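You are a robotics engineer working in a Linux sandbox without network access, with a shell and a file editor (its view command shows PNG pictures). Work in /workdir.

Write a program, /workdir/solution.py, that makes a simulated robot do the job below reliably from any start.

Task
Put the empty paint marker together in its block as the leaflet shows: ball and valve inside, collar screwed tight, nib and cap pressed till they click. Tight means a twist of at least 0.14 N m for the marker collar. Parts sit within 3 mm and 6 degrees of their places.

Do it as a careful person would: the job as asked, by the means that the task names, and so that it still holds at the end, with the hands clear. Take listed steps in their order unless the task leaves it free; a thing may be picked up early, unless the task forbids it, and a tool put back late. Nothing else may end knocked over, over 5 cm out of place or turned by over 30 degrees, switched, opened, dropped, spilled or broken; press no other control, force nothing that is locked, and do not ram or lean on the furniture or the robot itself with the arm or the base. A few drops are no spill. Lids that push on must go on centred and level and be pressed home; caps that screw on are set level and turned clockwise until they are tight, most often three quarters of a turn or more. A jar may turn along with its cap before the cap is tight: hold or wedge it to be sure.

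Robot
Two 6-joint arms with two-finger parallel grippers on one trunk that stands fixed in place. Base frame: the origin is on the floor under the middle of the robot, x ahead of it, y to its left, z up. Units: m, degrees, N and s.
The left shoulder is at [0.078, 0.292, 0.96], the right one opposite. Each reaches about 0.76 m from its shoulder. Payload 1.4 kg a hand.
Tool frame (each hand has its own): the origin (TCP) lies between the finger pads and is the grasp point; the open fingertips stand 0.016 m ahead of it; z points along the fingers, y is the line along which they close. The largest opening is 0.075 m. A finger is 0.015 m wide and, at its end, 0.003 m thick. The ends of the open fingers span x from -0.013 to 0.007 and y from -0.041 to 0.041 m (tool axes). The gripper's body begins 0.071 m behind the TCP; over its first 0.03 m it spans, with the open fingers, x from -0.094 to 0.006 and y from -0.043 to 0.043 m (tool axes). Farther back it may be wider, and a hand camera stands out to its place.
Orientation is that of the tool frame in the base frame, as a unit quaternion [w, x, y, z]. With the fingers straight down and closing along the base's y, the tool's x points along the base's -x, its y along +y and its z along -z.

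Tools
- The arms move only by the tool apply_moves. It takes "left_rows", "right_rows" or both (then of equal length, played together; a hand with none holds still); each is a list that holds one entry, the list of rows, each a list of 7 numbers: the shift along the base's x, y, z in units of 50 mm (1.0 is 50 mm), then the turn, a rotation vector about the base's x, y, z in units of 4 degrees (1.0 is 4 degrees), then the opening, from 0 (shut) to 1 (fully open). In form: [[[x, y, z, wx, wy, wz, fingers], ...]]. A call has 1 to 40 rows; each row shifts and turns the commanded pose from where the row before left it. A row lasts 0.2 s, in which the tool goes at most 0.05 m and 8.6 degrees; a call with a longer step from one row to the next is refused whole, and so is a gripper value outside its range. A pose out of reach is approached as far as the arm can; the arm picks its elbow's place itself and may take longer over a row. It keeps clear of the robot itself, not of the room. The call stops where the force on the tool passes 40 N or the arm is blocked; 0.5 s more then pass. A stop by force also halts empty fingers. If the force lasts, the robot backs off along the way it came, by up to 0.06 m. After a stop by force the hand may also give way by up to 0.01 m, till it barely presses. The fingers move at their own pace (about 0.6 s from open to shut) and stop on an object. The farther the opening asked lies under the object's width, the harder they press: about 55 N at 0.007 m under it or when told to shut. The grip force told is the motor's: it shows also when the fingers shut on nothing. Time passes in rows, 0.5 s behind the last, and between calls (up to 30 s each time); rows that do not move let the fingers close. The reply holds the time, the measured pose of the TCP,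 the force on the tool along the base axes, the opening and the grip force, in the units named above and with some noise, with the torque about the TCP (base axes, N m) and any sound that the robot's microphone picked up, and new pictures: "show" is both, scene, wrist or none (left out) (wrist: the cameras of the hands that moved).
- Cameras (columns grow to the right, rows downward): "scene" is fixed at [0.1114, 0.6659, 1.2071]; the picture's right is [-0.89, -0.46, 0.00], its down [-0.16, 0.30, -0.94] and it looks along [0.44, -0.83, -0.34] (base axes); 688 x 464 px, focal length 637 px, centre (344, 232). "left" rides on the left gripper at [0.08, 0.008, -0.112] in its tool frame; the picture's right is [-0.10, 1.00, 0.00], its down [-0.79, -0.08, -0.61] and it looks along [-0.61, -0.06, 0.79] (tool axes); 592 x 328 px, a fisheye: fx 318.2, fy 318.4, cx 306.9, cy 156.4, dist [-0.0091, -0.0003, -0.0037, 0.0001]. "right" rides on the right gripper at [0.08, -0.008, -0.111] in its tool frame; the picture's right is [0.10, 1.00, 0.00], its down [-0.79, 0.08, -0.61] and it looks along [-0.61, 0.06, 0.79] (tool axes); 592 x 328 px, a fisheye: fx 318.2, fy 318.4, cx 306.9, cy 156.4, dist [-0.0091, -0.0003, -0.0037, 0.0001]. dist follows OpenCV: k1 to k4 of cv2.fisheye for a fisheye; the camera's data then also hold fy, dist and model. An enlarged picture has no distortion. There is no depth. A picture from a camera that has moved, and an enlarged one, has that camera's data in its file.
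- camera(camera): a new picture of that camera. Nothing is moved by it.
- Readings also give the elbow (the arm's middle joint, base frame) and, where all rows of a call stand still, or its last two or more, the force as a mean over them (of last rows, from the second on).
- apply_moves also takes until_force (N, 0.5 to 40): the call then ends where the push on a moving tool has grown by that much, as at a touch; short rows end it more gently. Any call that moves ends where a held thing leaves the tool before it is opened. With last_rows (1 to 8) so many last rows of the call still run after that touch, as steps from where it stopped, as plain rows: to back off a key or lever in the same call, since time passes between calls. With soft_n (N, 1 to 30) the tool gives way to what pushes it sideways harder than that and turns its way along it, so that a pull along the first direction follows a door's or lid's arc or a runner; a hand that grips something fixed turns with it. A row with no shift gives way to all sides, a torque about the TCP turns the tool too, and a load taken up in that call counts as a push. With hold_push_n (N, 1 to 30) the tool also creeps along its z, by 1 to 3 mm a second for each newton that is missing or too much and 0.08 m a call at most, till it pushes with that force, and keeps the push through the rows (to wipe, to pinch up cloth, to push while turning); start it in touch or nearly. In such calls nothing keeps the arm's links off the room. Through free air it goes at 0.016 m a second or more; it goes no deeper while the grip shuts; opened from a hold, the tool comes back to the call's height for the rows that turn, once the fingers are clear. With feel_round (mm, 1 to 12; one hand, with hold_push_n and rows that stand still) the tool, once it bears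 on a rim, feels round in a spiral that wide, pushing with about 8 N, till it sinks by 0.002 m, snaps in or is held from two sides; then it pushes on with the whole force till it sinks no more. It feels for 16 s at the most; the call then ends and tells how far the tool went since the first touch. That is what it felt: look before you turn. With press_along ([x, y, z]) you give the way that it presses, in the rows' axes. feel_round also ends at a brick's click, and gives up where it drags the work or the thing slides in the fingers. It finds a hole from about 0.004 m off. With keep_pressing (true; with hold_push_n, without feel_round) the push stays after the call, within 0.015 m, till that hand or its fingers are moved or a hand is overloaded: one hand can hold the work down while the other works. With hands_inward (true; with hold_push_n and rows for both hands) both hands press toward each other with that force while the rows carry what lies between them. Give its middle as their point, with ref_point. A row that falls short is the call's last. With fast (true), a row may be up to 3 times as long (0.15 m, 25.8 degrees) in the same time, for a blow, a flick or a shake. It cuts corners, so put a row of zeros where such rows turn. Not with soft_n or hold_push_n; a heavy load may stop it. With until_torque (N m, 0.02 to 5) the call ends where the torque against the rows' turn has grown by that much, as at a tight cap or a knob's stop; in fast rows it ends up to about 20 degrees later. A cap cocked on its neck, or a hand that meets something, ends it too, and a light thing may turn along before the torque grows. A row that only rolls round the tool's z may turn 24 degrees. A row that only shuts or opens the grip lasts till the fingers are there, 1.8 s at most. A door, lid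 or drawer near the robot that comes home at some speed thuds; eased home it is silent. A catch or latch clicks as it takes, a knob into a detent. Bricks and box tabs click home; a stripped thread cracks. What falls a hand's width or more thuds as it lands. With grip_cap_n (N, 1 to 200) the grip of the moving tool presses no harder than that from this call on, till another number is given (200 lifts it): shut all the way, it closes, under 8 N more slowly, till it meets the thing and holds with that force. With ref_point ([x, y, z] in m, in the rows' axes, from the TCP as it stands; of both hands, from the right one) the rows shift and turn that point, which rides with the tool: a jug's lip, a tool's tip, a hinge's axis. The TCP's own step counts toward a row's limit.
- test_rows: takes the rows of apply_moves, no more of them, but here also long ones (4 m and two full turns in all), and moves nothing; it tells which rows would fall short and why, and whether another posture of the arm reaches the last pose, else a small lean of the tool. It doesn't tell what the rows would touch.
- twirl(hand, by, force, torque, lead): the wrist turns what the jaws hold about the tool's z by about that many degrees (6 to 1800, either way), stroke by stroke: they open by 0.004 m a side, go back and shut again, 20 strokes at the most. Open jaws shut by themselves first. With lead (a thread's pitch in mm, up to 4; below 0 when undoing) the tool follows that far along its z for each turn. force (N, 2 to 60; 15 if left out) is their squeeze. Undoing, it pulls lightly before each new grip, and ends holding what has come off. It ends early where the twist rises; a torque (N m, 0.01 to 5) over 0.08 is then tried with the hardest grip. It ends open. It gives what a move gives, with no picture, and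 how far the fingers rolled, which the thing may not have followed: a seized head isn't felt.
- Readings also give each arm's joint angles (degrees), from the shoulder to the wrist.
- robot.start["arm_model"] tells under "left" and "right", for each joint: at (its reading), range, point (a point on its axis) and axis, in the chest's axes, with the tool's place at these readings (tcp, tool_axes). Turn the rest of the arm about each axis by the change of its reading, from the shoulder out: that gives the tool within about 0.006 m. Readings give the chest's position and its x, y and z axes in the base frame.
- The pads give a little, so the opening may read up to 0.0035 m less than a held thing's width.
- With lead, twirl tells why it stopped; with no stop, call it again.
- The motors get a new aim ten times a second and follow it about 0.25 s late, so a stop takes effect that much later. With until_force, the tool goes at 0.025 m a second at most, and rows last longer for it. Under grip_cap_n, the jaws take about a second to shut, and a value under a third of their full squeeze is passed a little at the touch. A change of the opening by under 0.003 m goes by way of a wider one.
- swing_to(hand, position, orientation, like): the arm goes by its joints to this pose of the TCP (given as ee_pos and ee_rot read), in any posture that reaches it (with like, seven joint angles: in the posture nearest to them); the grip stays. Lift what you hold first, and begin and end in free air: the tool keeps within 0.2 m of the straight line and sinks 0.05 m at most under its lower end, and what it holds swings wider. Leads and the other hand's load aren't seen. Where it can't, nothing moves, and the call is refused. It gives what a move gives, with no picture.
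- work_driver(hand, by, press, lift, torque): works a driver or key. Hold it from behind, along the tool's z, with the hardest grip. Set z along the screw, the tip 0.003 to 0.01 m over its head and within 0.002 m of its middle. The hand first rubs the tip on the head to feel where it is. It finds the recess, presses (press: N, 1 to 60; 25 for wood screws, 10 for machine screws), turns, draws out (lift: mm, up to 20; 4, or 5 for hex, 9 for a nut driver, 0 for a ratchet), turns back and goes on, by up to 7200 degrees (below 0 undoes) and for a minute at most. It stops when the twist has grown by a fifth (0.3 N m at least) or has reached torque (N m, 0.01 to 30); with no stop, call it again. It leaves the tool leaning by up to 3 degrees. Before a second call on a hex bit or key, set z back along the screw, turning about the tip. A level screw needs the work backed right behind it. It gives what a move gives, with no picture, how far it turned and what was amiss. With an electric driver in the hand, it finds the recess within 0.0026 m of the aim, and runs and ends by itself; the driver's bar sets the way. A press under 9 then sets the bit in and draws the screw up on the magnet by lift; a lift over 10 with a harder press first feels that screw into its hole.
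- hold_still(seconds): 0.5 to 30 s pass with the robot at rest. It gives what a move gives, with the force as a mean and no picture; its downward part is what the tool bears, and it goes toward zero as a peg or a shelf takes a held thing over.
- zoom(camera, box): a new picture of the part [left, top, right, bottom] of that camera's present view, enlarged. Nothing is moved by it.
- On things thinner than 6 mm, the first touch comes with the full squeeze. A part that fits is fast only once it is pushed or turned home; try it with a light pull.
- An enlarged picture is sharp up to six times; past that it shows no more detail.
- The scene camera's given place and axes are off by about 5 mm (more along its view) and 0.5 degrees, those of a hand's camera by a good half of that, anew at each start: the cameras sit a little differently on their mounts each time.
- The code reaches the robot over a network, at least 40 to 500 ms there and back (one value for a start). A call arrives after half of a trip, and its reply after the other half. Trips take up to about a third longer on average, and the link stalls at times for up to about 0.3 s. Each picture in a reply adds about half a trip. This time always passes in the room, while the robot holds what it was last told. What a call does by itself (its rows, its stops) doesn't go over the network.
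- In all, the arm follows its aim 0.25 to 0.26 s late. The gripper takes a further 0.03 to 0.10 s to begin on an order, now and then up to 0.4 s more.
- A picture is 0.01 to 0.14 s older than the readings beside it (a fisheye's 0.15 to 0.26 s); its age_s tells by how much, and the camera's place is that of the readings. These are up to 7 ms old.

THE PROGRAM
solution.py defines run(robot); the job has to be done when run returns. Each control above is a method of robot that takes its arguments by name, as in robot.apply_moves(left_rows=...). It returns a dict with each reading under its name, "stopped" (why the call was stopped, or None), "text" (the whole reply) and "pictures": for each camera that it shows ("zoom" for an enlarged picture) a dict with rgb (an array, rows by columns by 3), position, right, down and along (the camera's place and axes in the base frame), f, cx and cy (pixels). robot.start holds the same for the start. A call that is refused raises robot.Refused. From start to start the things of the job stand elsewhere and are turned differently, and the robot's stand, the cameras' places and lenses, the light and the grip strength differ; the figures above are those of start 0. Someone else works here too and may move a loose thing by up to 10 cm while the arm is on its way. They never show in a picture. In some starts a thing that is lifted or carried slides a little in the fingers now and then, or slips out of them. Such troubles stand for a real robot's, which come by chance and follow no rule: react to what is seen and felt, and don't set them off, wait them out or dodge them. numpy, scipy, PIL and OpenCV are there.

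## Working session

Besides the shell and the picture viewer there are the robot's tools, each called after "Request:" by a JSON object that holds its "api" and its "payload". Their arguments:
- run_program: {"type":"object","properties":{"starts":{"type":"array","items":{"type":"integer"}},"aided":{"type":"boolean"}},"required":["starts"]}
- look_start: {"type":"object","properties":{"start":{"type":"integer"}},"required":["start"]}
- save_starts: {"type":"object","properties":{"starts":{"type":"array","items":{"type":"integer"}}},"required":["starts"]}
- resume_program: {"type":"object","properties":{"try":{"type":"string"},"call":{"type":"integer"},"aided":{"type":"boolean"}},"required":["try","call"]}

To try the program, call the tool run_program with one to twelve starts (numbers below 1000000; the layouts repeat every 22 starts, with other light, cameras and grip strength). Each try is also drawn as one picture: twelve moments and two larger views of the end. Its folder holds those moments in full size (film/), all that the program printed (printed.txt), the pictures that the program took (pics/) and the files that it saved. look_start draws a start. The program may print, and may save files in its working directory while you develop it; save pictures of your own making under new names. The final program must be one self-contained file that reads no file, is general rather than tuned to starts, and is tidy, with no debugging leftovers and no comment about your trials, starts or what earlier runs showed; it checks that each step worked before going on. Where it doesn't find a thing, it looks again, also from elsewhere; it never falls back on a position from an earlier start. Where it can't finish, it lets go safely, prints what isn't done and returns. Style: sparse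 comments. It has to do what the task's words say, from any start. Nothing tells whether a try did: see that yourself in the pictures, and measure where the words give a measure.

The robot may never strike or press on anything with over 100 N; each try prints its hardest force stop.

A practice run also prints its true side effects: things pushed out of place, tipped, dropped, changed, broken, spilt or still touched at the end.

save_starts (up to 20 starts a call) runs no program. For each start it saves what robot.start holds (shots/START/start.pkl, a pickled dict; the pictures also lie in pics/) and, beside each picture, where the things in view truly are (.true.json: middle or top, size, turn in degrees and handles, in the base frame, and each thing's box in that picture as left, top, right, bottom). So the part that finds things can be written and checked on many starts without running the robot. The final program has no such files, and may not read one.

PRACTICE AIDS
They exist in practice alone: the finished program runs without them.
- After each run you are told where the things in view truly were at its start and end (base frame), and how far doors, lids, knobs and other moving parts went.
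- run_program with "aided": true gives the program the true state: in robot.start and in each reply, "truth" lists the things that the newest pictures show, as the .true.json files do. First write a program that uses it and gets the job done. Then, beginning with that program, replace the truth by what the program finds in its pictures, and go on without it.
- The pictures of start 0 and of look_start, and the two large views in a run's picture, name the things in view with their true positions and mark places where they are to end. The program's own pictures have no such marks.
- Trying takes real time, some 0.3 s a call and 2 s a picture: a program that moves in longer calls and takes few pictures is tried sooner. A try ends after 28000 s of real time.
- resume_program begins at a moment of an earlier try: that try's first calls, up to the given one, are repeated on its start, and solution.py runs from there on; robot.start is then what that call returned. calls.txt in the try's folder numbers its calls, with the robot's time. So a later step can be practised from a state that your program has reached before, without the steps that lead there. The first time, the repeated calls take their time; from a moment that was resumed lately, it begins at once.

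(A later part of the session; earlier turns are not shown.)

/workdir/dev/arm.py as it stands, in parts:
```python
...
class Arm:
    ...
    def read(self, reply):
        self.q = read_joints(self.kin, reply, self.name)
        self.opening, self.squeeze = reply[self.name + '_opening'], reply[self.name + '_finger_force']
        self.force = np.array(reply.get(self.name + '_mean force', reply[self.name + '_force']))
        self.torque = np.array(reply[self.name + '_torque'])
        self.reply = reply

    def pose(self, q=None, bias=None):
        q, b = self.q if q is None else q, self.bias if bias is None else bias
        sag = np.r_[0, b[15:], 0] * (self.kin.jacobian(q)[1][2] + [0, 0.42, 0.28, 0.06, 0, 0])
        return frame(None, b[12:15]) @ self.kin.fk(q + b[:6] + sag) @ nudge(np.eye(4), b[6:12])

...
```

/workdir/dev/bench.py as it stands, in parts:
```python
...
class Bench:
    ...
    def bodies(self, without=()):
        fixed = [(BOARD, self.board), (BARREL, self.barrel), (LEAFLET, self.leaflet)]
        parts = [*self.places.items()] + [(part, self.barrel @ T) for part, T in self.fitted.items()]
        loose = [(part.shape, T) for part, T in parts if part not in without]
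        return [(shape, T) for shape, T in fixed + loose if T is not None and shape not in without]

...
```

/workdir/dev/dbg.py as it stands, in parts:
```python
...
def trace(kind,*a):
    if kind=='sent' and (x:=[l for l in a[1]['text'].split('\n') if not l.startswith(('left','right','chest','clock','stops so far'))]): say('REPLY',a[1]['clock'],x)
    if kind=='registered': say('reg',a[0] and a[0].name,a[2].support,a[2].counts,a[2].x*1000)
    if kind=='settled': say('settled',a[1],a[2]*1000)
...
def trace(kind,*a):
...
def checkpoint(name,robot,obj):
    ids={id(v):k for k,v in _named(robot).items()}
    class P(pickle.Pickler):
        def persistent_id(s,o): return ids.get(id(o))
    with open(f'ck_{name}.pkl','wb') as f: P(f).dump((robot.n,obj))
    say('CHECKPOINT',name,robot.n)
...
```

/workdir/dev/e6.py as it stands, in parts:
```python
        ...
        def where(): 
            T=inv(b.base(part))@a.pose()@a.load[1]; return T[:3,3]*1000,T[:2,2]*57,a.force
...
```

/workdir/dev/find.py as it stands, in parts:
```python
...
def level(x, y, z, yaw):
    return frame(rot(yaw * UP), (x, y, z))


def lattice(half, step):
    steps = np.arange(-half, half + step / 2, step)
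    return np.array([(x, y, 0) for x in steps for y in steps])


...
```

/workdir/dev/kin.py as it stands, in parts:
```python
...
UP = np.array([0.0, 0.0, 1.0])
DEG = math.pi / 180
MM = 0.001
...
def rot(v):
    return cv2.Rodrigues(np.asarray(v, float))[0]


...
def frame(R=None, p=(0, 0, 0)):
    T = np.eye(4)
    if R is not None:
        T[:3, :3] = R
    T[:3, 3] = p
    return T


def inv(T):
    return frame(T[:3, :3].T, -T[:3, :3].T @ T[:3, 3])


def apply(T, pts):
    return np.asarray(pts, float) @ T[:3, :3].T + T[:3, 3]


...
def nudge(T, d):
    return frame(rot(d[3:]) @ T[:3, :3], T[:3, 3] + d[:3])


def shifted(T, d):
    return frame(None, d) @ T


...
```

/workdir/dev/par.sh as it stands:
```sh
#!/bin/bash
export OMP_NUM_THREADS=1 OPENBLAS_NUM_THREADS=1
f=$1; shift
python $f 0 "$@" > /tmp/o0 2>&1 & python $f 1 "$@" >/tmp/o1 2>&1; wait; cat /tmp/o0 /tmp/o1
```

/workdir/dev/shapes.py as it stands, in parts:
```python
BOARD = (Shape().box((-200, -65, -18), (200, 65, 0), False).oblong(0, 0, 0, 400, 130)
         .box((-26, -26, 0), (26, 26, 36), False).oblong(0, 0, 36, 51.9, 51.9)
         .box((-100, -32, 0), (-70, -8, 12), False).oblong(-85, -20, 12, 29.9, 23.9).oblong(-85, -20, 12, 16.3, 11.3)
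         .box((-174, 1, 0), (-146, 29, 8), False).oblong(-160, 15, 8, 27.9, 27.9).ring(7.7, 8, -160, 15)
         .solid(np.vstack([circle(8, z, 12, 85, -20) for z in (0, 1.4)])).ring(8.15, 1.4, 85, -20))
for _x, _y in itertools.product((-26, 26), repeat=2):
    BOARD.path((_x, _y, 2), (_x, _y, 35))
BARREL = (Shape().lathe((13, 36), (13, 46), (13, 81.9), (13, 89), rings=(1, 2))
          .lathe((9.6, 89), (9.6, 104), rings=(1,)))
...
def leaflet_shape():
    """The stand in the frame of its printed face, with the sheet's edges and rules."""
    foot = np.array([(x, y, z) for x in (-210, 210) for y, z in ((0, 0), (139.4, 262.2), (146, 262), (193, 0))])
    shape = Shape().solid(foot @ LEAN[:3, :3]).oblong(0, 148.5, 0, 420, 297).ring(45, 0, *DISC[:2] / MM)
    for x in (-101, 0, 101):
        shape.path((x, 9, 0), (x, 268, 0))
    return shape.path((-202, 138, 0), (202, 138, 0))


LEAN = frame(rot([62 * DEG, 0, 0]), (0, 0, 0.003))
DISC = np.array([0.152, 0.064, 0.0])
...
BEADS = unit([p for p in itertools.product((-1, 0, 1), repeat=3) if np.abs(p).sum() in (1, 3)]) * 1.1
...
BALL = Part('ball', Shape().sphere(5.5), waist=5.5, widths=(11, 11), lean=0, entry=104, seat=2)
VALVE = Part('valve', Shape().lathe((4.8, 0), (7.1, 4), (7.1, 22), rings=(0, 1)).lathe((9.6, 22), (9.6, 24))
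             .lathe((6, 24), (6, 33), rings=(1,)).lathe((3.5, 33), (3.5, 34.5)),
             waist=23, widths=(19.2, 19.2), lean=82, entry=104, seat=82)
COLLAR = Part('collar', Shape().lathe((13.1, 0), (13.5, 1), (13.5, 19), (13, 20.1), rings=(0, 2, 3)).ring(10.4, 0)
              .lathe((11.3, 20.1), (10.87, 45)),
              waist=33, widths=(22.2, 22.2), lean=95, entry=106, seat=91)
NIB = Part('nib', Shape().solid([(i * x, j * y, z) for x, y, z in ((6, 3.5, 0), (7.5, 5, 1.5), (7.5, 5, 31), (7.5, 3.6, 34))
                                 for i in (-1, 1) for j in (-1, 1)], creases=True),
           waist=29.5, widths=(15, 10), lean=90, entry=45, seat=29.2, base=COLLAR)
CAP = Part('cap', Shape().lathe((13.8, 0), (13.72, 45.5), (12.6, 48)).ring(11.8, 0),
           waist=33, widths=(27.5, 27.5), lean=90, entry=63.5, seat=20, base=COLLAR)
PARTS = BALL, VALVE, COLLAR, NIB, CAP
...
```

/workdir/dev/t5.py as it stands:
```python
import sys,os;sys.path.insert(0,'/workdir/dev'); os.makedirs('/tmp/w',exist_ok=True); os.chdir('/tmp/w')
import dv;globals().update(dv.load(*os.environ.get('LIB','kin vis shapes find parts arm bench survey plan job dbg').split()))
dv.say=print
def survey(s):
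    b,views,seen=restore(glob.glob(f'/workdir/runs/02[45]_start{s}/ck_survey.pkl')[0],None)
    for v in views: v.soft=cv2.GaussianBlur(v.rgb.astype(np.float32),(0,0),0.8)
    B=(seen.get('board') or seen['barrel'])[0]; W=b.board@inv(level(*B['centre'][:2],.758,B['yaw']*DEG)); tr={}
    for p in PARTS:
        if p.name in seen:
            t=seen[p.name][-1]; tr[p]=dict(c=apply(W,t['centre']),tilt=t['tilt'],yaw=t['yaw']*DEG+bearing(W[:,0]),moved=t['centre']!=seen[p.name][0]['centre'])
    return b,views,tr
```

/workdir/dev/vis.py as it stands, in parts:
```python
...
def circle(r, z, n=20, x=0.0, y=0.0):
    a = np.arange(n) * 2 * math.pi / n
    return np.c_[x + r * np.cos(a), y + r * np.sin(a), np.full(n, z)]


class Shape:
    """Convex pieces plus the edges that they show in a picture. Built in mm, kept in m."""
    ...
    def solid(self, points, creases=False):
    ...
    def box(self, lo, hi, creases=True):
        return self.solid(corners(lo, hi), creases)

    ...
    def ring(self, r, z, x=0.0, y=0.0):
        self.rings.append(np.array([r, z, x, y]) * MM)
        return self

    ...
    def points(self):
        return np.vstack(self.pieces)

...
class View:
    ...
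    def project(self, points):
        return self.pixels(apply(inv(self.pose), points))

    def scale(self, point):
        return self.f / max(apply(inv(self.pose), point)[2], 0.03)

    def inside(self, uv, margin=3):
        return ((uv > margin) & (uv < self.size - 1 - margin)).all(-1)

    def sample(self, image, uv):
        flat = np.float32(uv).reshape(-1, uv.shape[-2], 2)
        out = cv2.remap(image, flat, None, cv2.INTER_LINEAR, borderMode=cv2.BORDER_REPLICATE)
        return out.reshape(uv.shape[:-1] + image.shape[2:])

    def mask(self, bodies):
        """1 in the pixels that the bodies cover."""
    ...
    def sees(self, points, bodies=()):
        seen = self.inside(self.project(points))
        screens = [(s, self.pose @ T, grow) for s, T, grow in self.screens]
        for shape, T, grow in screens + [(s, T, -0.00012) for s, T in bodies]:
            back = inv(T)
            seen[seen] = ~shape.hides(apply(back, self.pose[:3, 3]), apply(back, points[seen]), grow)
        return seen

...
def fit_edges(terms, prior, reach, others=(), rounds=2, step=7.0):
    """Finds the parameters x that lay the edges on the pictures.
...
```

View /workdir/dev/m1.png

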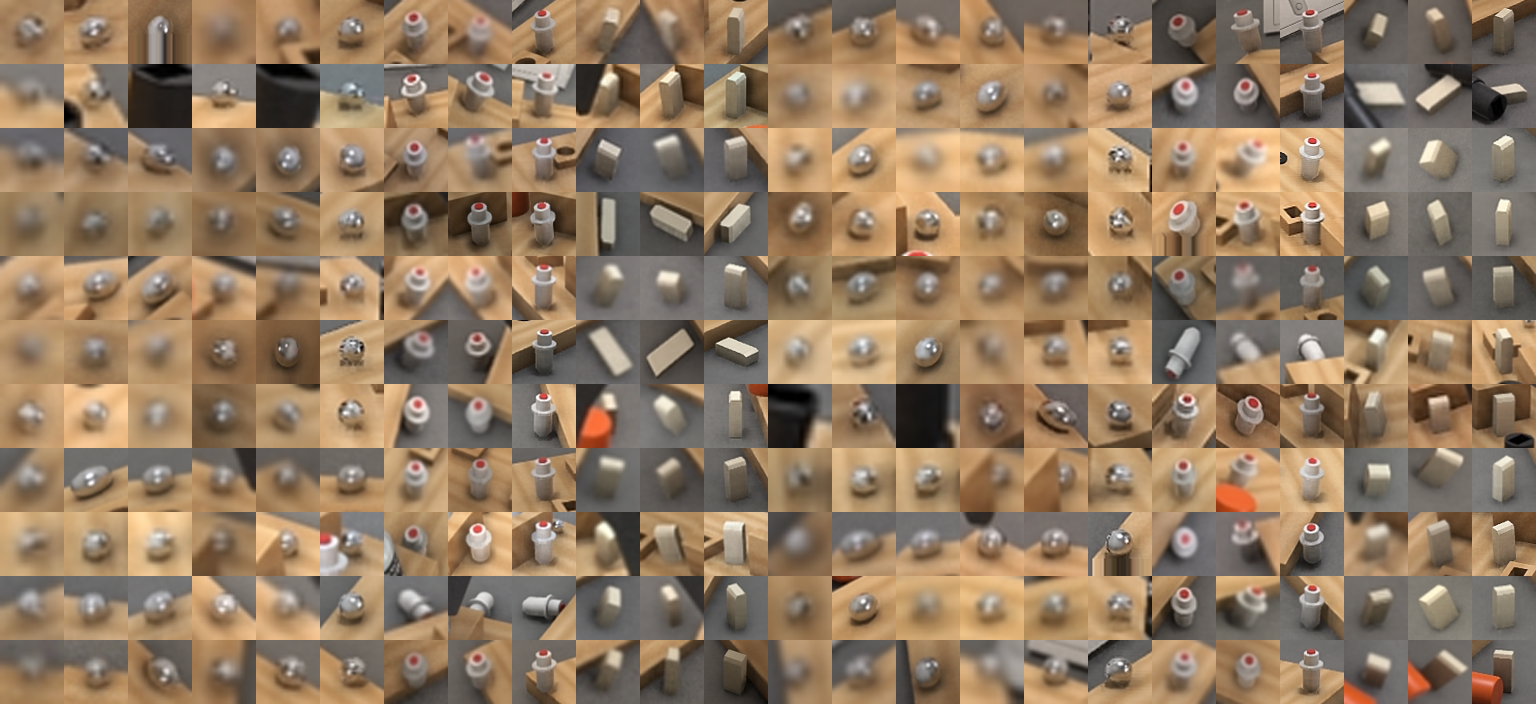

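```bash
cd /workdir && python - <<'E'
s=open('dev/shapes.py').read()
s=s.replace("rot([62 * DEG, 0, 0]), (0, 0, 0.003)","rot([60 * DEG, 0, 0]), (0, 0, 0.0052)").replace("((0, 0), (139.4, 262.2), (146, 262), (193, 0))","((-3, -5.2), (148.5, 257.2), (154, 255), (196, -5.2))")
open('dev/shapes.py','w').write(s)
E
cat > dev/t10.py <<'E'
exec(open('/workdir/dev/t5.py').read())
D=collections.defaultdict(list)
for s in range(0,22):
    b,views,tr=survey(s)
    for v in views:
        g=lattice(.3,.012); g=g[np.abs(g[:,1])<.18]; on=(np.abs(g[:,:2])<[.19,.06]).all(1); off=(np.abs(g[:,:2])>[.21,.075]).any(1)
        P=apply(b.board,g[off]-.018*UP); P=P[v.sees(P,b.bodies())]; W=apply(b.board,g[on]); W=W[v.sees(W,b.bodies())]
        if len(P)<30: continue
        log=np.log(v.soft+12); F=np.dstack([log[...,0]-log[...,1],log[...,1]-log[...,2],log.mean(-1)])
        t=v.sample(F,v.project(P)); F-=np.median(t,0)
        D['table'].append(v.sample(F,v.project(P)))
        if len(W): D['wood'].append(v.sample(F,v.project(W)))
        for p in PARTS:
            if tr[p]['tilt']<20 or p is BALL:
                r={BALL:3.3,VALVE:4.5,NIB:3}.get(p,7); Q=tr[p]['c']+np.vstack([circle(r*k,z*p.length/MM,6) for z in (-.2,0,.2) for k in (.5,1)])*MM
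                Q=Q[v.sees(Q,b.bodies())]
                if len(Q): D[p.name].append(v.sample(F,v.project(Q)))
for k,x in D.items():
    x=np.vstack(x); print(k.ljust(7),*[np.percentile(x[:,i],[3,15,50,85,97]) for i in range(3)])
E
python dev/t10.py
```

```text
table   [-0.01 -0.01  0.    0.01  0.09] [-0.01 -0.01  0.    0.01  0.11] [-0.39 -0.09  0.    0.04  0.1 ]
wood    [0.14 0.17 0.18 0.21 0.29] [0.21 0.26 0.29 0.32 0.34] [-0.42  0.06  0.27  0.37  0.42]
ball    [-0.01  0.01  0.08  0.16  0.19] [-0.02  0.    0.08  0.21  0.27] [-0.26 -0.06  0.11  0.3   0.44]
valve   [0.   0.01 0.04 0.1  0.16] [-0.01  0.01  0.03  0.1   0.18] [-0.4  -0.11  0.12  0.33  0.43]
collar  [-0.01  0.02  0.1   0.16  0.19] [-0.05 -0.02  0.07  0.16  0.23] [-1.43 -1.25 -1.11 -0.97 -0.55]
nib     [0.03 0.05 0.07 0.12 0.22] [0.09 0.11 0.14 0.18 0.22] [-0.46 -0.24 -0.04  0.18  0.38]
cap     [0.69 0.77 0.81 0.83 0.84] [0.43 0.58 0.7  0.78 0.83] [-0.76 -0.61 -0.46 -0.29 -0.08]
```

```bash
cd /workdir && cat > dev/parts.py <<'E'


# ---------------------------------------------------------------- finding the loose parts

Sighting = collections.namedtuple('Sighting', 'score part pose')
PALE, DARK, ORANGE, KNOWN = range(4)
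TINT = {BALL: PALE, VALVE: PALE, COLLAR: DARK, NIB: PALE, CAP: ORANGE}
RAYS = circle(1.0, 0.0, 24)[:, :2]


def ramp(x, low, high):
    return np.clip((x - low) / (high - low), 0, 1)


def tints(view, board, others):
    """Per pixel: whether something pale, dark or orange stands before the wood or the table, and whether that can be told."""
    log = np.log(view.soft + 12)
    tone = np.dstack([log[..., 0] - log[..., 1], log[..., 1] - log[..., 2], log.mean(-1)])
    covered = view.mask([(s, view.pose @ T) for s, T, _ in view.screens] + others + [(RING, board)])
    outline = cv2.blur(view.mask([(BOARD, board)]), (5, 5))
    known = (cv2.dilate(covered, np.ones((9, 9))) == 0) & (np.abs(outline - 0.5) > 0.49)
    wood = known & (outline > 0.5)
    table = known & ~wood & (view.mask([(AROUND, board)]) > 0)
    usual = np.float32([0.18, 0.29, 0.27])
    if table.sum() > 8000:
        tone -= np.median(tone[table][::7], 0)
    elif wood.sum() > 8000:
        tone -= np.median(tone[wood][::7], 0) - usual
    else:
        return np.zeros(known.shape + (4,), np.float32)
    red, yellow, light = cv2.split(tone)
    grain = np.median((red + yellow)[wood][::7]) if wood.sum() > 8000 else usual[:2].sum()
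    plain = np.float32(table & (np.abs(red) + np.abs(yellow) < 0.05) & (np.abs(light) < 0.3))
    lighter = light - cv2.blur(light * plain, (71, 71)) / (cv2.blur(plain, (71, 71)) + 0.02)
    odd = np.where(wood, ramp(grain - red - yellow, 0.06, 0.15),
                   np.maximum(ramp(red + yellow, 0.07, 0.14) * ramp(lighter, -0.45, -0.2), ramp(lighter, 0.06, 0.16)))
    orange = ramp(red, 0.4, 0.6)
    dark = ramp(-light, 0.6, 0.9) * (1 - orange)
    large = cv2.morphologyEx(orange, cv2.MORPH_OPEN, np.ones((int(0.009 * view.scale(board[:3, 3])) + 1,) * 2))
    return np.float32(np.dstack([np.maximum(odd, orange) * (1 - large) * (1 - dark), dark, orange, known]) * known[..., None])


def floor_at(points):
    """The height of the board or table under points given in the board's frame."""
    return np.where((np.abs(points[..., :2]) < [0.2005, 0.0655]).all(-1), 0.0, -0.018)


@functools.lru_cache(maxsize=None)
def stances(part):
    """The ways in which a part can rest, its middle over the origin: (how unlikely, its poses for each yaw)."""
    if part is BALL:
        return [(0.0, np.eye(4)[None])]
    lying = rot([0, part.lean, 0])
    ways = [(0.0, np.eye(3), 180 if part is NIB else 1), (0.0, lying, 360)]
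    ways += [(0.02, lying @ rot(math.pi / 2 * UP), 360)] * (part is NIB)
    ways += [(0.1, rot([0, math.pi, 0]), 1)] * (part in (COLLAR, CAP))
    out = []
    for odds, R, span in ways:
        T = frame(R, np.r_[-R[:2] @ part.middle, -(part.shape.points @ R[2]).min()])
        out.append((odds, np.array([level(0, 0, 0, yaw * DEG) @ T for yaw in range(0, span, 15)])))
    return out


def contrast(views, part, poses, shifts):
    """For each pose and shift: the part's tint inside its outline, less that just outside."""
    total = 0
    for view in views:
        middle = poses[:, :3, :3] @ part.middle + poses[:, :3, 3]
        centre = view.project(middle)[:, None]
        uv = view.project(part.shape.points @ poses[:, :3, :3].transpose(0, 2, 1) + poses[:, None, :3, 3]) - centre
        rim = ((uv @ RAYS.T).max(1)[:, None] / np.maximum(RAYS @ RAYS.T, 1e-6)).min(-1)
        radii = np.stack([0.3 * rim, 0.7 * rim, rim + 0.002 * view.scale(middle[0]) + 1], 1)
        probes = (centre[:, None] + radii[..., None] * RAYS).reshape(-1, 2)
        moves = view.project(middle[0] + shifts) - centre[0]
        seen = view.sample(view.tints, probes + moves[:, None])[..., [TINT[part], KNOWN]]
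        total += seen.reshape(len(shifts), len(poses), 3, len(RAYS), 2).mean(3)
    share = total[..., 0] / (total[..., 1] + 0.1)
    return (share @ [0.4, 0.6, -1]).T


def blobs(views, board, tint, count):
    """The spots on the bench at which most views show something small with that tint."""
    grid = lattice(0.45, 0.003).reshape(301, 301, 3)
    grid[..., 2] = floor_at(grid) + 0.007
    total = np.zeros((301, 301, 2), np.float32)
    for view in views:
        uv = view.project(apply(board, grid))
        total += view.sample(view.tints, uv)[..., [tint, KNOWN]] * view.inside(uv)[..., None]
    plan = cv2.GaussianBlur(total[..., 0] / (total[..., 1] + 0.15 * total[..., 1].max() + 1e-6), (0, 0), 1.2)
    plan = cv2.GaussianBlur(cv2.morphologyEx(plan, cv2.MORPH_TOPHAT, np.ones((25, 25))), (0, 0), 0.5 if tint == PALE else 2.5)
    peaks = np.argwhere((plan >= cv2.dilate(plan, np.ones((11, 11)))) & (plan > 0.2))
    return [grid[i, j] * [1, 1, 0] for i, j in sorted(peaks, key=lambda p: -plan[tuple(p)])[:count]]


def best_views(views, point, bodies, count):
    spots = point + BEADS * 0.008
    shares = [view.sees(spots, bodies).mean() for view in views]
    ranked = sorted(zip(shares, views), key=lambda pair: -pair[0] ** 2 * pair[1].scale(point))
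    return [view for share, view in ranked if share > 0.4][:count]


def rest_fit(views, part, T, bodies, reaches=(0.004, 0.0012), step=5.0):
    """Slides and turns a resting part till its edges lie on the pictures."""
    for reach in reaches:
        pivot = frame(None, part.middle)

        def place(x, middle=T @ pivot):
            return nudge(middle, x) @ inv(pivot)
        lean = 0.03 if abs(T[2, 2]) < 0.9 else 0.003
        fit = fit_edges([(view, part.shape, place) for view in views], [0.003, 0.003, 0.0001, lean, lean, 0.15], reach, bodies, step=step)
        T = place(fit.x)
    return T, float(fit.support @ fit.counts / (fit.counts.sum() + 3))


def sightings(views, board, bodies, part, spot):
    """What speaks for each way in which the part could rest near a spot of the board's frame, the best first."""
    spots = spot + lattice(0.006 if part is BALL else 0.015, 0.0015 if part is BALL else 0.0025)
    spots[:, 2] = floor_at(spots)
    spots = apply(board, spots)
    middle = spots[len(spots) // 2]
    views = best_views(views, middle + 0.012 * UP, bodies, 7)
    guesses, found = [], []
    for odds, poses in stances(part) if views else ():
        scores = contrast(views, part, shifted(poses, middle), spots - middle)
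        first = scores.max(1).argmax()
        for k in {first, (first + 12) % len(poses)}:
            guesses.append((scores[k].max(), odds, shifted(poses[k], spots[scores[k].argmax()])))
    for score, odds, T in guesses:
        if score > max(0.2, 0.7 * max(g[0] for g in guesses)):
            T, support = rest_fit(views[:5], part, T, bodies)
            found.append(Sighting(contrast(views, part, T[None], np.zeros((1, 3)))[0, 0] + support - odds, part, T))
    return sorted(found, key=lambda s: -s.score)


def detect(views, board, bodies, parts):
    """The best sighting of each part, no two in one place."""
    for view in views:
        view.tints = tints(view, board, [b for b in bodies if b[0] is not BOARD])
    spots = {tint: blobs(views, board, tint, 8 if tint == PALE else 3) for tint in {TINT[part] for part in parts}}
    seen = [s for part in parts for spot in spots[TINT[part]] for s in sightings(views, board, bodies, part, spot)]
    trace('sightings', seen)
    chosen = {}
    for s in sorted(seen, key=lambda s: -s.score):
        apart = [math.dist(apply(s.pose, s.part.middle), apply(o.pose, o.part.middle)) for o in chosen.values()]
        if s.part not in chosen and s.score > 0.8 and min(apart, default=1) > 0.014:
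            chosen[s.part] = s
    return chosen
E
python - <<'E'
s=open('/workdir/dev/shapes.py').read()
s=s.replace("BARREL = (","RING = Shape().solid(np.vstack([circle(8.5, z, 12, 85, -20) for z in (0, 1.4)]))\nAROUND = Shape().box((-320, -190, -19), (320, 190, -18), False)\nBARREL = (")
s=s.replace("""
         .solid(np.vstack([circle(8, z, 12, 85, -20) for z in (0, 1.4)])).ring(8.15""","""
         .solid(np.vstack([circle(8, z, 12, 85, -20) for z in (0, 1.4)])).ring(8.15""")
open('/workdir/dev/shapes.py','w').write(s)
E
cat > dev/t11.py <<'E'
exec(open('/workdir/dev/t5.py').read())
ALL=[]
dv.trace=lambda k,*a: ALL.append(a[0])
for s in (range(int(sys.argv[1]),22,2) if len(sys.argv)<3 else list(map(int,sys.argv[2:]))[int(sys.argv[1])::2]):
    b,views,tr=survey(s); t=time.time()
    ch=detect(views,b.board,b.bodies(),PARTS); out=[]
    for p in PARTS:
        if p not in ch: out.append(p.name+' MISSING'); continue
        c=ch[p]; err=math.dist(apply(c.pose,p.middle),tr[p]['c'])*1000
        far=max([x.score for x in ALL[-1] if x.part is p and math.dist(apply(x.pose,p.middle),tr[p]['c'])>.025],default=0)
        alt=max([x.score for x in ALL[-1] if x.part is p and math.dist(apply(x.pose,p.middle),tr[p]['c'])<.025 and x.pose[:3,2]@c.pose[:3,2]<.7],default=0)
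        out.append(f"{p.name[:3]}{'L' if c.pose[2,2]<.5 else ' '} {c.score:.2f}/{far:.1f}/{alt:.2f} {err:.0f}{'!!' if err>2.5 else '  '}")
    print(f'{s:2}',' '.join(out),f'{time.time()-t:.0f}s')
    b.places={p:c.pose for p,c in ch.items()}
    class N: n=0
    for a in b.arms: a.reply=None
    dv.say=lambda *a:0; b.robot=None; checkpoint(f'L{s}',N,b)
E
dev/par.sh dev/t11.py | sort -n
```

```text
 0 bal  1.38/1.1/0.00 0   val  1.76/1.2/0.00 1   col  1.60/1.2/1.09 1   nib  1.76/1.4/0.00 0   cap  1.87/0.0/1.69 0   7s
 1 bal  0.93/1.0/0.00 4!! val  1.48/1.2/1.41 1   col  1.71/0.8/1.20 1   nib  1.68/1.4/0.00 0   cap  1.88/0.0/1.63 0   7s
 2 bal  1.30/1.0/0.00 3!! val  1.72/1.3/0.00 1   colL 1.07/0.8/1.05 20!! nib  1.84/1.5/1.07 1   cap  1.89/0.6/1.63 0   9s
 3 bal  1.20/1.0/0.00 4!! val  1.75/1.4/0.00 1   col  1.54/0.5/1.04 1   nibL 1.78/1.3/1.75 1   cap  1.82/0.0/1.60 1   8s
 4 bal  1.31/1.0/0.00 1   val  1.63/1.2/0.00 1   colL 1.09/1.1/0.90 1   nib  1.59/1.4/0.00 0   cap  1.76/0.0/1.59 0   8s
 5 bal  1.43/1.0/0.00 2   val  1.49/1.2/0.00 0   colL 0.95/0.9/0.87 18!! nibL 1.56/1.1/1.51 0   capL 1.79/0.0/1.71 2   8s
 6 bal  1.36/1.1/0.00 2   val  1.58/1.1/0.00 1   col  1.66/0.8/1.18 1   nib  1.73/1.2/1.03 1   cap  1.82/0.0/1.58 1   7s
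 7 bal  1.42/1.0/0.00 2   val  1.67/1.3/0.00 1   col  1.56/1.0/1.10 1   nib  1.80/1.3/0.00 0   cap  1.82/0.0/1.63 0   8s
 8 bal  1.23/0.9/0.00 3!! val  1.74/1.3/1.28 1   col  0.99/1.0/0.94 509!! nib  1.80/1.5/0.00 1   cap  1.83/0.5/1.61 1   7s
 9 bal  1.35/1.0/0.00 1   valL 1.35/1.2/1.16 1   colL 1.07/0.8/0.96 6!! nib  1.71/1.1/0.00 1   capL 1.82/0.0/1.80 1   8s
10 bal  1.14/0.9/0.00 2   val  1.70/1.1/1.06 1   col  1.61/0.0/1.17 1   nib  1.56/1.3/0.00 1   cap  1.86/0.0/1.63 1   11s
11 bal  1.24/1.0/0.00 2   val  1.71/1.2/0.00 1   col  1.51/0.0/1.00 1   nib  1.67/1.4/0.00 0   capL 1.83/0.0/1.70 1   9s
12 bal  1.42/0.9/0.00 1   val  1.47/1.2/0.00 1   collar MISSING nibL 1.34/1.1/1.33 1   cap  1.73/0.0/1.55 1   7s
13 bal  1.20/0.9/0.00 1   val  1.66/1.1/0.00 1   col  1.04/1.0/0.88 635!! nib  1.55/1.4/0.00 1   cap  1.88/0.4/1.69 1   7s
14 bal  1.35/1.1/0.00 1   val  1.71/1.2/0.00 1   col  1.66/0.7/1.21 1   nib  1.77/1.4/0.00 1   cap  1.65/0.0/1.46 0   7s
15 bal  1.37/1.0/0.00 2   val  1.73/1.3/0.00 1   col  1.08/1.1/0.64 378!! nib  1.75/1.5/0.00 0   capL 1.82/0.0/1.81 1   10s
16 bal  1.41/0.8/0.00 1   valL 1.47/1.3/1.13 1   col  1.69/1.1/1.23 1   nib  1.76/1.3/0.00 0   capL 1.75/0.0/1.71 1   9s
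17 bal  1.42/1.1/0.00 2   val  1.74/1.2/0.00 1   col  1.69/0.0/1.17 1   nib  1.78/1.4/0.00 0   cap  1.85/0.0/1.66 1   8s
18 bal  1.17/0.9/0.00 3!! val  1.46/1.2/0.00 1   col  1.57/0.7/1.10 1   nib  1.22/1.3/0.00 6!! cap  1.65/0.0/1.46 1   8s
19 bal  1.20/0.8/0.00 3!! val  1.51/1.1/0.00 1   col  1.59/0.7/1.14 1   nib  1.73/1.1/0.00 0   cap  1.78/0.4/1.56 1   10s
20 bal  1.39/0.7/0.00 0   val  1.60/1.2/0.00 1   collar MISSING nib  1.63/1.3/0.00 1   capL 1.83/0.0/1.78 0   8s
21 bal  1.41/0.9/0.00 1   val  1.66/1.0/0.00 1   colL 1.16/0.8/0.94 2   nib  1.24/1.3/0.70 1   capL 1.76/0.0/1.75 1   8s
```

```bash
cd /workdir && wc -l dev/*.py && cat dev/build.sh && cat dev/kin.py dev/vis.py
```

```text
    28 dev/a1.py
    45 dev/a2.py
    29 dev/a3.py
    33 dev/a4.py
    24 dev/a5.py
    44 dev/a6.py
    19 dev/a7.py
   206 dev/arm.py
    13 dev/b1.py
    54 dev/b2.py
     9 dev/b3.py
    37 dev/b4.py
    12 dev/b5.py
    15 dev/b6.py
    11 dev/b7.py
   268 dev/bench.py
    56 dev/dbg.py
    28 dev/dv.py
    32 dev/e1.py
    35 dev/e10.py
    20 dev/e11.py
    24 dev/e12.py
     5 dev/e13.py
    68 dev/e2.py
    43 dev/e3.py
    32 dev/e4.py
    18 dev/e5.py
    55 dev/e6.py
    11 dev/e7.py
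    16 dev/e8.py
    35 dev/e9.py
    96 dev/find.py
   199 dev/job.py
   142 dev/kin.py
    11 dev/mont.py
   147 dev/parts.py
   159 dev/plan.py
    80 dev/shapes.py
    17 dev/show.py
    72 dev/survey.py
    19 dev/t1.py
    19 dev/t10.py
    17 dev/t11.py
     6 dev/t2.py
    11 dev/t3.py
    16 dev/t4.py
    11 dev/t5.py
     5 dev/t6.py
     5 dev/t7.py
    10 dev/t8.py
    14 dev/t9.py
   220 dev/vis.py
  2601 total
#!/bin/bash
cd /workdir; cat dev/{kin,vis,shapes,find,parts,arm,bench,survey,plan,job,dbg,$1}.py > solution.py
import collections
import functools
import itertools
import math

import cv2
import numpy as np
from scipy.spatial import ConvexHull
from scipy.spatial.distance import cdist
from scipy.spatial.transform import Rotation

UP = np.array([0.0, 0.0, 1.0])
DEG = math.pi / 180
MM = 0.001
FULL = 0.075
AIM = 21 * DEG


def unit(v):
    v = np.asarray(v, float)
    return v / (np.linalg.norm(v, axis=-1, keepdims=True) + 1e-12)


def rot(v):
    return cv2.Rodrigues(np.asarray(v, float))[0]


def rotvec(R):
    return Rotation.from_matrix(R).as_rotvec()


def frame(R=None, p=(0, 0, 0)):
    T = np.eye(4)
    if R is not None:
        T[:3, :3] = R
    T[:3, 3] = p
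    return T


def inv(T):
    return frame(T[:3, :3].T, -T[:3, :3].T @ T[:3, 3])


def apply(T, pts):
    return np.asarray(pts, float) @ T[:3, :3].T + T[:3, 3]


def gap(A, B):
    """Shift and turn that lead from pose A to pose B."""
    return np.r_[B[:3, 3] - A[:3, 3], rotvec(B[:3, :3] @ A[:3, :3].T)]


def nudge(T, d):
    return frame(rot(d[3:]) @ T[:3, :3], T[:3, 3] + d[:3])


def shifted(T, d):
    return frame(None, d) @ T


class Kinematics:
    JOINTS = [0, 1, 3, 4, 5, 6]

    def __init__(self, model, chest):
        j = self.JOINTS
        self.at = np.radians(model['at'])[j]
        self.low, self.high = np.radians(model['range'])[j].T
        self.point = np.array(model['point'])[j] + chest
        self.axis = unit(np.array(model['axis'])[j])
        u, _, vt = np.linalg.svd(np.array(model['tool_axes']).T)
        self.tool = frame(u @ vt, np.array(model['tcp']) + chest)
        p = self.point
        self.sense = np.sign(self.axis[0, 2])
        self.offset = np.linalg.norm((p[1] - p[0])[:2])
        self.upper, self.fore = np.linalg.norm(p[2] - p[1]), np.linalg.norm(p[3] - p[2])
        self.bend = math.acos((p[3] - p[2])[2] / self.fore) - self.at[1] - self.at[2]
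        wrist = p[5] + self.axis[5] * ((p[4] - p[5]) @ self.axis[5])
        self.link = np.linalg.norm(wrist - p[3])
        self.wrist = apply(inv(self.tool), wrist)

    def links(self, q):
        T, out = np.eye(4), []
        for a, p, d in zip(self.axis, self.point, q - self.at):
            R = rot(a * d)
            T = T @ frame(R, p - R @ p)
            out.append(T)
        return np.array(out)

    def fk(self, q):
        return self.links(q)[-1] @ self.tool

    def chain(self, q):
        L = self.links(q)
        axes = np.einsum('nij,nj->ni', L[:, :3, :3], self.axis)
        points = np.einsum('nij,nj->ni', L[:, :3, :3], self.point) + L[:, :3, 3]
        return L[-1] @ self.tool, axes, points

    def jacobian(self, q):
        T, axes, points = self.chain(q)
        return T, np.vstack([np.cross(axes, T[:3, 3] - points).T, axes.T])

    def rough_ik(self, T):
        w = apply(T, self.wrist)
        dx, dy = (w - self.point[0])[:2]
        yaw = math.atan2(dy, dx)
        R = rot(-yaw * UP) @ T[:3, :3]
        side = math.asin(np.clip(R[1, 2], -1, 1))
        pitch = math.atan2(R[0, 2], R[2, 2]) % (2 * math.pi)
        roll = math.atan2(R[1, 0], R[1, 1])
        r = math.hypot(dx, dy) - self.offset - self.link * math.sin(pitch)
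        h = w[2] - self.point[1, 2] - self.link * math.cos(pitch)
        c = (r * r + h * h - self.upper ** 2 - self.fore ** 2) / (2 * self.upper * self.fore)
        if abs(c) >= 1:
            return None
        elbow = math.acos(c)
        q1 = math.atan2(r, h) - math.atan2(self.fore * math.sin(elbow), self.upper + self.fore * c)
        q2 = elbow - self.bend
        s = self.sense
        return np.array([s * yaw, q1, q2, pitch - q1 - q2, math.pi / 2 - s * side, s * roll])

    def ik(self, T, q=None):
        q = self.rough_ik(T) if q is None else q
        if q is None:
            return None
        for _ in range(3):
            now, J = self.jacobian(q)
            q = q + np.linalg.solve(J.T @ J + 1e-7 * np.eye(6), J.T @ gap(now, T))
        return q


def read_pose(reply, hand):
    w, x, y, z = reply[hand + '_ee_rot']
    return frame(Rotation.from_quat([x, y, z, w]).as_matrix(), reply[hand + '_ee_pos'])


def read_joints(kin, reply, hand):
    """Joint angles, sharpened by the finer reading of the tool's pose."""
    q = np.radians(reply[hand + '_joint angles'])[kin.JOINTS]
    T, J = kin.jacobian(q)
    w = np.r_[[1 / 0.00012] * 3, [1 / (0.05 * DEG)] * 3]
    A = J * w[:, None]
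    return q + np.linalg.solve(A.T @ A + np.eye(6) / (0.032 * DEG) ** 2, A.T @ (w * gap(T, read_pose(reply, hand))))


# ---------------------------------------------------------------- shapes and pictures

def half_spaces(points):
    planes = ConvexHull(points).equations
    return planes[np.unique(planes.round(5), axis=0, return_index=True)[1]]


def corners(lo, hi):
    return np.array(list(itertools.product(*zip(lo, hi))), float)


def circle(r, z, n=20, x=0.0, y=0.0):
    a = np.arange(n) * 2 * math.pi / n
    return np.c_[x + r * np.cos(a), y + r * np.sin(a), np.full(n, z)]


class Shape:
    """Convex pieces plus the edges that they show in a picture. Built in mm, kept in m."""

    def __init__(self):
        self.pieces, self.planes, self.lines, self.rings, self.flanks = [], [], [], [], []
        self.radius = None

    def solid(self, points, creases=False):
        points = np.asarray(points, float) * MM
        planes = half_spaces(points)
        self.pieces.append(points)
        self.planes.append(planes)
        if creases:
            on = np.abs(points @ planes[:, :3].T + planes[:, 3]) < 2e-5
            for i, j in itertools.combinations(range(len(points)), 2):
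                if (on[i] & on[j]).sum() >= 2:
                    self.lines.append(points[[i, j]])
        return self

    def box(self, lo, hi, creases=True):
        return self.solid(corners(lo, hi), creases)

    def path(self, *points):
        points = np.array(points, float) * MM
        self.lines += [points[i:i + 2] for i in range(len(points) - 1)]
        return self

    def oblong(self, x, y, z, dx, dy):
        return self.path(*[(x + i * dx / 2, y + j * dy / 2, z) for i, j in ((1, 1), (1, -1), (-1, -1), (-1, 1), (1, 1))])

    def ring(self, r, z, x=0.0, y=0.0):
        self.rings.append(np.array([r, z, x, y]) * MM)
        return self

    def lathe(self, *profile, rings=(0, -1)):
        self.solid(np.vstack([circle(r, z) for r, z in profile]))
        self.flanks += [np.array(a + b) * MM for a, b in zip(profile, profile[1:])]
        for i in rings:
            self.ring(*profile[i])
        return self

    def sphere(self, r):
        self.radius = r * MM
        return self.solid(np.vstack([circle(r * math.cos(a), r + r * math.sin(a), 10) for a in np.linspace(-1.4, 1.4, 7)]))

    def points(self):
        return np.vstack(self.pieces)

    def contour(self, eye, step):
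        """Points on the edges as seen from eye, their tangents and the number of the edge of each."""
        lines, runs = list(self.lines), []
        far, bearing = math.hypot(eye[0], eye[1]), math.atan2(eye[1], eye[0])
        for r0, z0, r1, z1 in self.flanks:
            c = (r0 + (r1 - r0) * (eye[2] - z0) / (z1 - z0)) / (far + 1e-9)
            if abs(c) < 1:
                for a in (bearing + math.acos(c), bearing - math.acos(c)):
                    lines.append(np.array([[r * math.cos(a), r * math.sin(a), z] for r, z in ((r0, z0), (r1, z1))]))
        for a, b in lines:
            length = math.dist(a, b)
            n = min(int(length / step + 0.4), 60)
            runs.append((a + (b - a) * ((np.arange(n) + 0.5) / max(n, 1))[:, None], np.tile((b - a) / length, (n, 1))))
        for r, z, x, y in self.rings:
            c = circle(1.0, 0.0, int(np.clip(2 * math.pi * r / step, 8, 90)))
            runs.append((c * r + [x, y, z], c[:, [1, 0, 2]] * [-1, 1, 0]))
        if self.radius:
            ray = eye - self.radius * UP
            k = self.radius / np.linalg.norm(ray)
            ray = unit(ray)
            side = unit(np.cross(ray, [0.6, 0.8, -0.1]))
            c = circle(1.0, 0.0, int(np.clip(2 * math.pi * self.radius / step, 12, 60))) @ [side, np.cross(ray, side), ray]
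            runs.append((self.radius * (UP + k * ray + math.sqrt(1 - k * k) * c), np.cross(ray, c)))
        ids = np.concatenate([np.full(len(p), i) for i, (p, _) in enumerate(runs)])
        return np.vstack([p for p, _ in runs]), np.vstack([t for _, t in runs]), ids

    def hides(self, eye, points, grow):
        hidden = np.zeros(len(points), bool)
        for planes in self.planes:
            start = planes[:, :3] @ eye + planes[:, 3] - grow
            rate = (points - eye) @ planes[:, :3].T
            t = -start / np.where(np.abs(rate) < 1e-12, 1e-12, rate)
            enter = np.where(rate < 0, t, 0.0).max(1, initial=0.0)
            hidden |= enter < np.where(rate >= 0, t, 1.0).min(1, initial=1.0)
        return hidden


class View:
    """An enlarged picture, its camera's pose and the parts of the robot that stand in it."""

    def __init__(self, picture, pose, screens=()):
        self.rgb = picture['rgb']
        self.f, self.centre = picture['f'], np.array([picture['cx'], picture['cy']]) - 0.5
        self.size = np.array(self.rgb.shape[1::-1])
        self.soft = cv2.GaussianBlur(self.rgb.astype(np.float32), (0, 0), 0.8)
        self.pose = pose
        self.screens = [(shape, inv(pose) @ T, grow) for shape, T, grow in screens]

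    def pixels(self, local):
        return local[..., :2] / np.maximum(local[..., 2:], 0.01) * self.f + self.centre

    def project(self, points):
        return self.pixels(apply(inv(self.pose), points))

    def scale(self, point):
        return self.f / max(apply(inv(self.pose), point)[2], 0.03)

    def inside(self, uv, margin=3):
        return ((uv > margin) & (uv < self.size - 1 - margin)).all(-1)

    def sample(self, image, uv):
        flat = np.float32(uv).reshape(-1, uv.shape[-2], 2)
        out = cv2.remap(image, flat, None, cv2.INTER_LINEAR, borderMode=cv2.BORDER_REPLICATE)
        return out.reshape(uv.shape[:-1] + image.shape[2:])

    def mask(self, bodies):
        """1 in the pixels that the bodies cover."""
        mask = np.zeros(self.size[::-1], np.float32)
        for shape, T in bodies:
            for points in shape.pieces:
                local = apply(inv(self.pose) @ T, points)
                ahead = local[:, 2] > 0.02
                a, b = local[ahead, None], local[~ahead]
                cuts = a + (b - a) * (a[..., 2:] - 0.02) / (a[..., 2:] - b[:, 2:])
                if ahead.any():
                    uv = self.pixels(np.vstack([local[ahead], cuts.reshape(-1, 3)]))
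                    cv2.fillConvexPoly(mask, cv2.convexHull(np.int32(uv.round())), 1)
        return mask

    def sees(self, points, bodies=()):
        seen = self.inside(self.project(points))
        screens = [(s, self.pose @ T, grow) for s, T, grow in self.screens]
        for shape, T, grow in screens + [(s, T, -0.00012) for s, T in bodies]:
            back = inv(T)
            seen[seen] = ~shape.hides(apply(back, self.pose[:3, 3]), apply(back, points[seen]), grow)
        return seen

    def outline(self, shape, T, others=(), step=7.0):
        """Visible edge points of a body (in its own frame), their pixels, normals and edge numbers."""
        points, tangents, ids = shape.contour(apply(inv(T), self.pose[:3, 3]), step / self.scale(T[:3, 3]))
        keep = self.sees(apply(T, points), [(shape, T)] + [b for b in others if b[0] is not shape])
        points, tangents = points[keep], tangents[keep]
        uv = self.project(apply(T, points))
        along = unit(self.project(apply(T, points + 1e-4 * tangents)) - uv)
        return points, uv, along[:, ::-1] * [1, -1], ids[keep]

    def steps(self, uv, normals, reach):
        """Offsets and strengths of the clearest colour steps across each edge point."""
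        s = np.arange(-reach - 2, reach + 3)
        line = uv[:, None] + normals[:, None] * s[:, None]
        along = normals[:, None, ::-1] * [1, -1]
        tone = sum(self.sample(self.soft, line + along * k) for k in (-3, -1.5, 0, 1.5, 3)) / 5
        g = np.sqrt(((tone[:, 2:] - tone[:, :-2]) ** 2).mean(-1)) / 2
        a, b, c = g[:, :-2], g[:, 1:-1], g[:, 2:]
        faint = 0.012 * (tone[:, 2:-2].mean(-1) + 45)
        nearby = cv2.dilate(g, np.ones((1, 9), np.uint8))[:, 1:-1]
        peak = np.where((b > a) & (b >= c) & (b > 0.3 * nearby), b * b / (b * b + faint ** 2), 0.0)
        peak *= self.inside(line[:, 2:-2], 1)
        offset = s[2:-2] + np.clip(0.5 * (a - c) / np.minimum(a - 2 * b + c, -1e-9), -0.5, 0.5)
        best = np.argsort(-peak, 1)[:, :5]
        return np.take_along_axis(offset, best, 1), np.take_along_axis(peak, best, 1) ** 2


Fit = collections.namedtuple('Fit', 'x info support counts')


def fit_edges(terms, prior, reach, others=(), rounds=2, step=7.0):
    """Finds the parameters x that lay the edges on the pictures.

    terms: (view, shape, place), where place(x) is the body's pose; prior: spread of each parameter
    or their covariance; reach: how far (m) the edges may lie from where they are expected.
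    """
    prior = np.asarray(prior, float)
    stiff = np.linalg.inv(prior) if prior.ndim == 2 else np.diag(prior ** -2.0)
    x, info = np.zeros(len(stiff)), np.zeros_like(stiff)
    support, counts = np.zeros(len(terms)), np.zeros(len(terms))
    for turn in range(rounds):
        rows = []
        for i, (view, shape, place) in enumerate(terms):
            T = place(x)
            mates = [(s, p(x)) for v, s, p in terms if v is view]
            points, uv, normals, ids = view.outline(shape, T, list(others) + mates, step)
            counts[i] = len(points)
            if len(points):
                span = int(np.clip(reach * view.scale(T[:3, 3]) / 3 ** turn, 3, 60))
                J = np.stack([((view.project(apply(place(x + d), points)) - uv) * normals).sum(1) / 1e-5
                              for d in np.eye(len(x)) * 1e-5], 1)
                share = np.minimum(1.0, (8 / np.bincount(ids)[ids]) ** 0.5)
                rows.append((J, *view.steps(uv, normals, span), np.full(len(uv), span), share, np.full(len(uv), i)))
        if not rows:
            break
        J, offset, strength, span, share, term = map(np.concatenate, zip(*rows))
        dx = np.zeros(len(x))
        for k in np.r_[np.linspace(1, 0, 14), 0, 0]:
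            sigma = (0.8 * (span / 1.6) ** k)[:, None]
            like = strength * np.exp(-0.5 * ((offset - (J @ dx)[:, None]) / sigma) ** 2)
            w = like / (like.sum(1, keepdims=True) + 0.15) * share[:, None] / sigma ** 2
            info = J.T @ (J * w.sum(1)[:, None])
            dx = np.linalg.solve(info + stiff, J.T @ (w * offset).sum(1) - stiff @ x)
        x = x + dx
        near = (np.sqrt(strength) * np.exp(-0.5 * ((offset - (J @ dx)[:, None]) / 1.3) ** 2)).max(1)
        support = np.bincount(term, near, len(terms)) / np.maximum(counts, 1)
    return Fit(x, info, support, counts)
```

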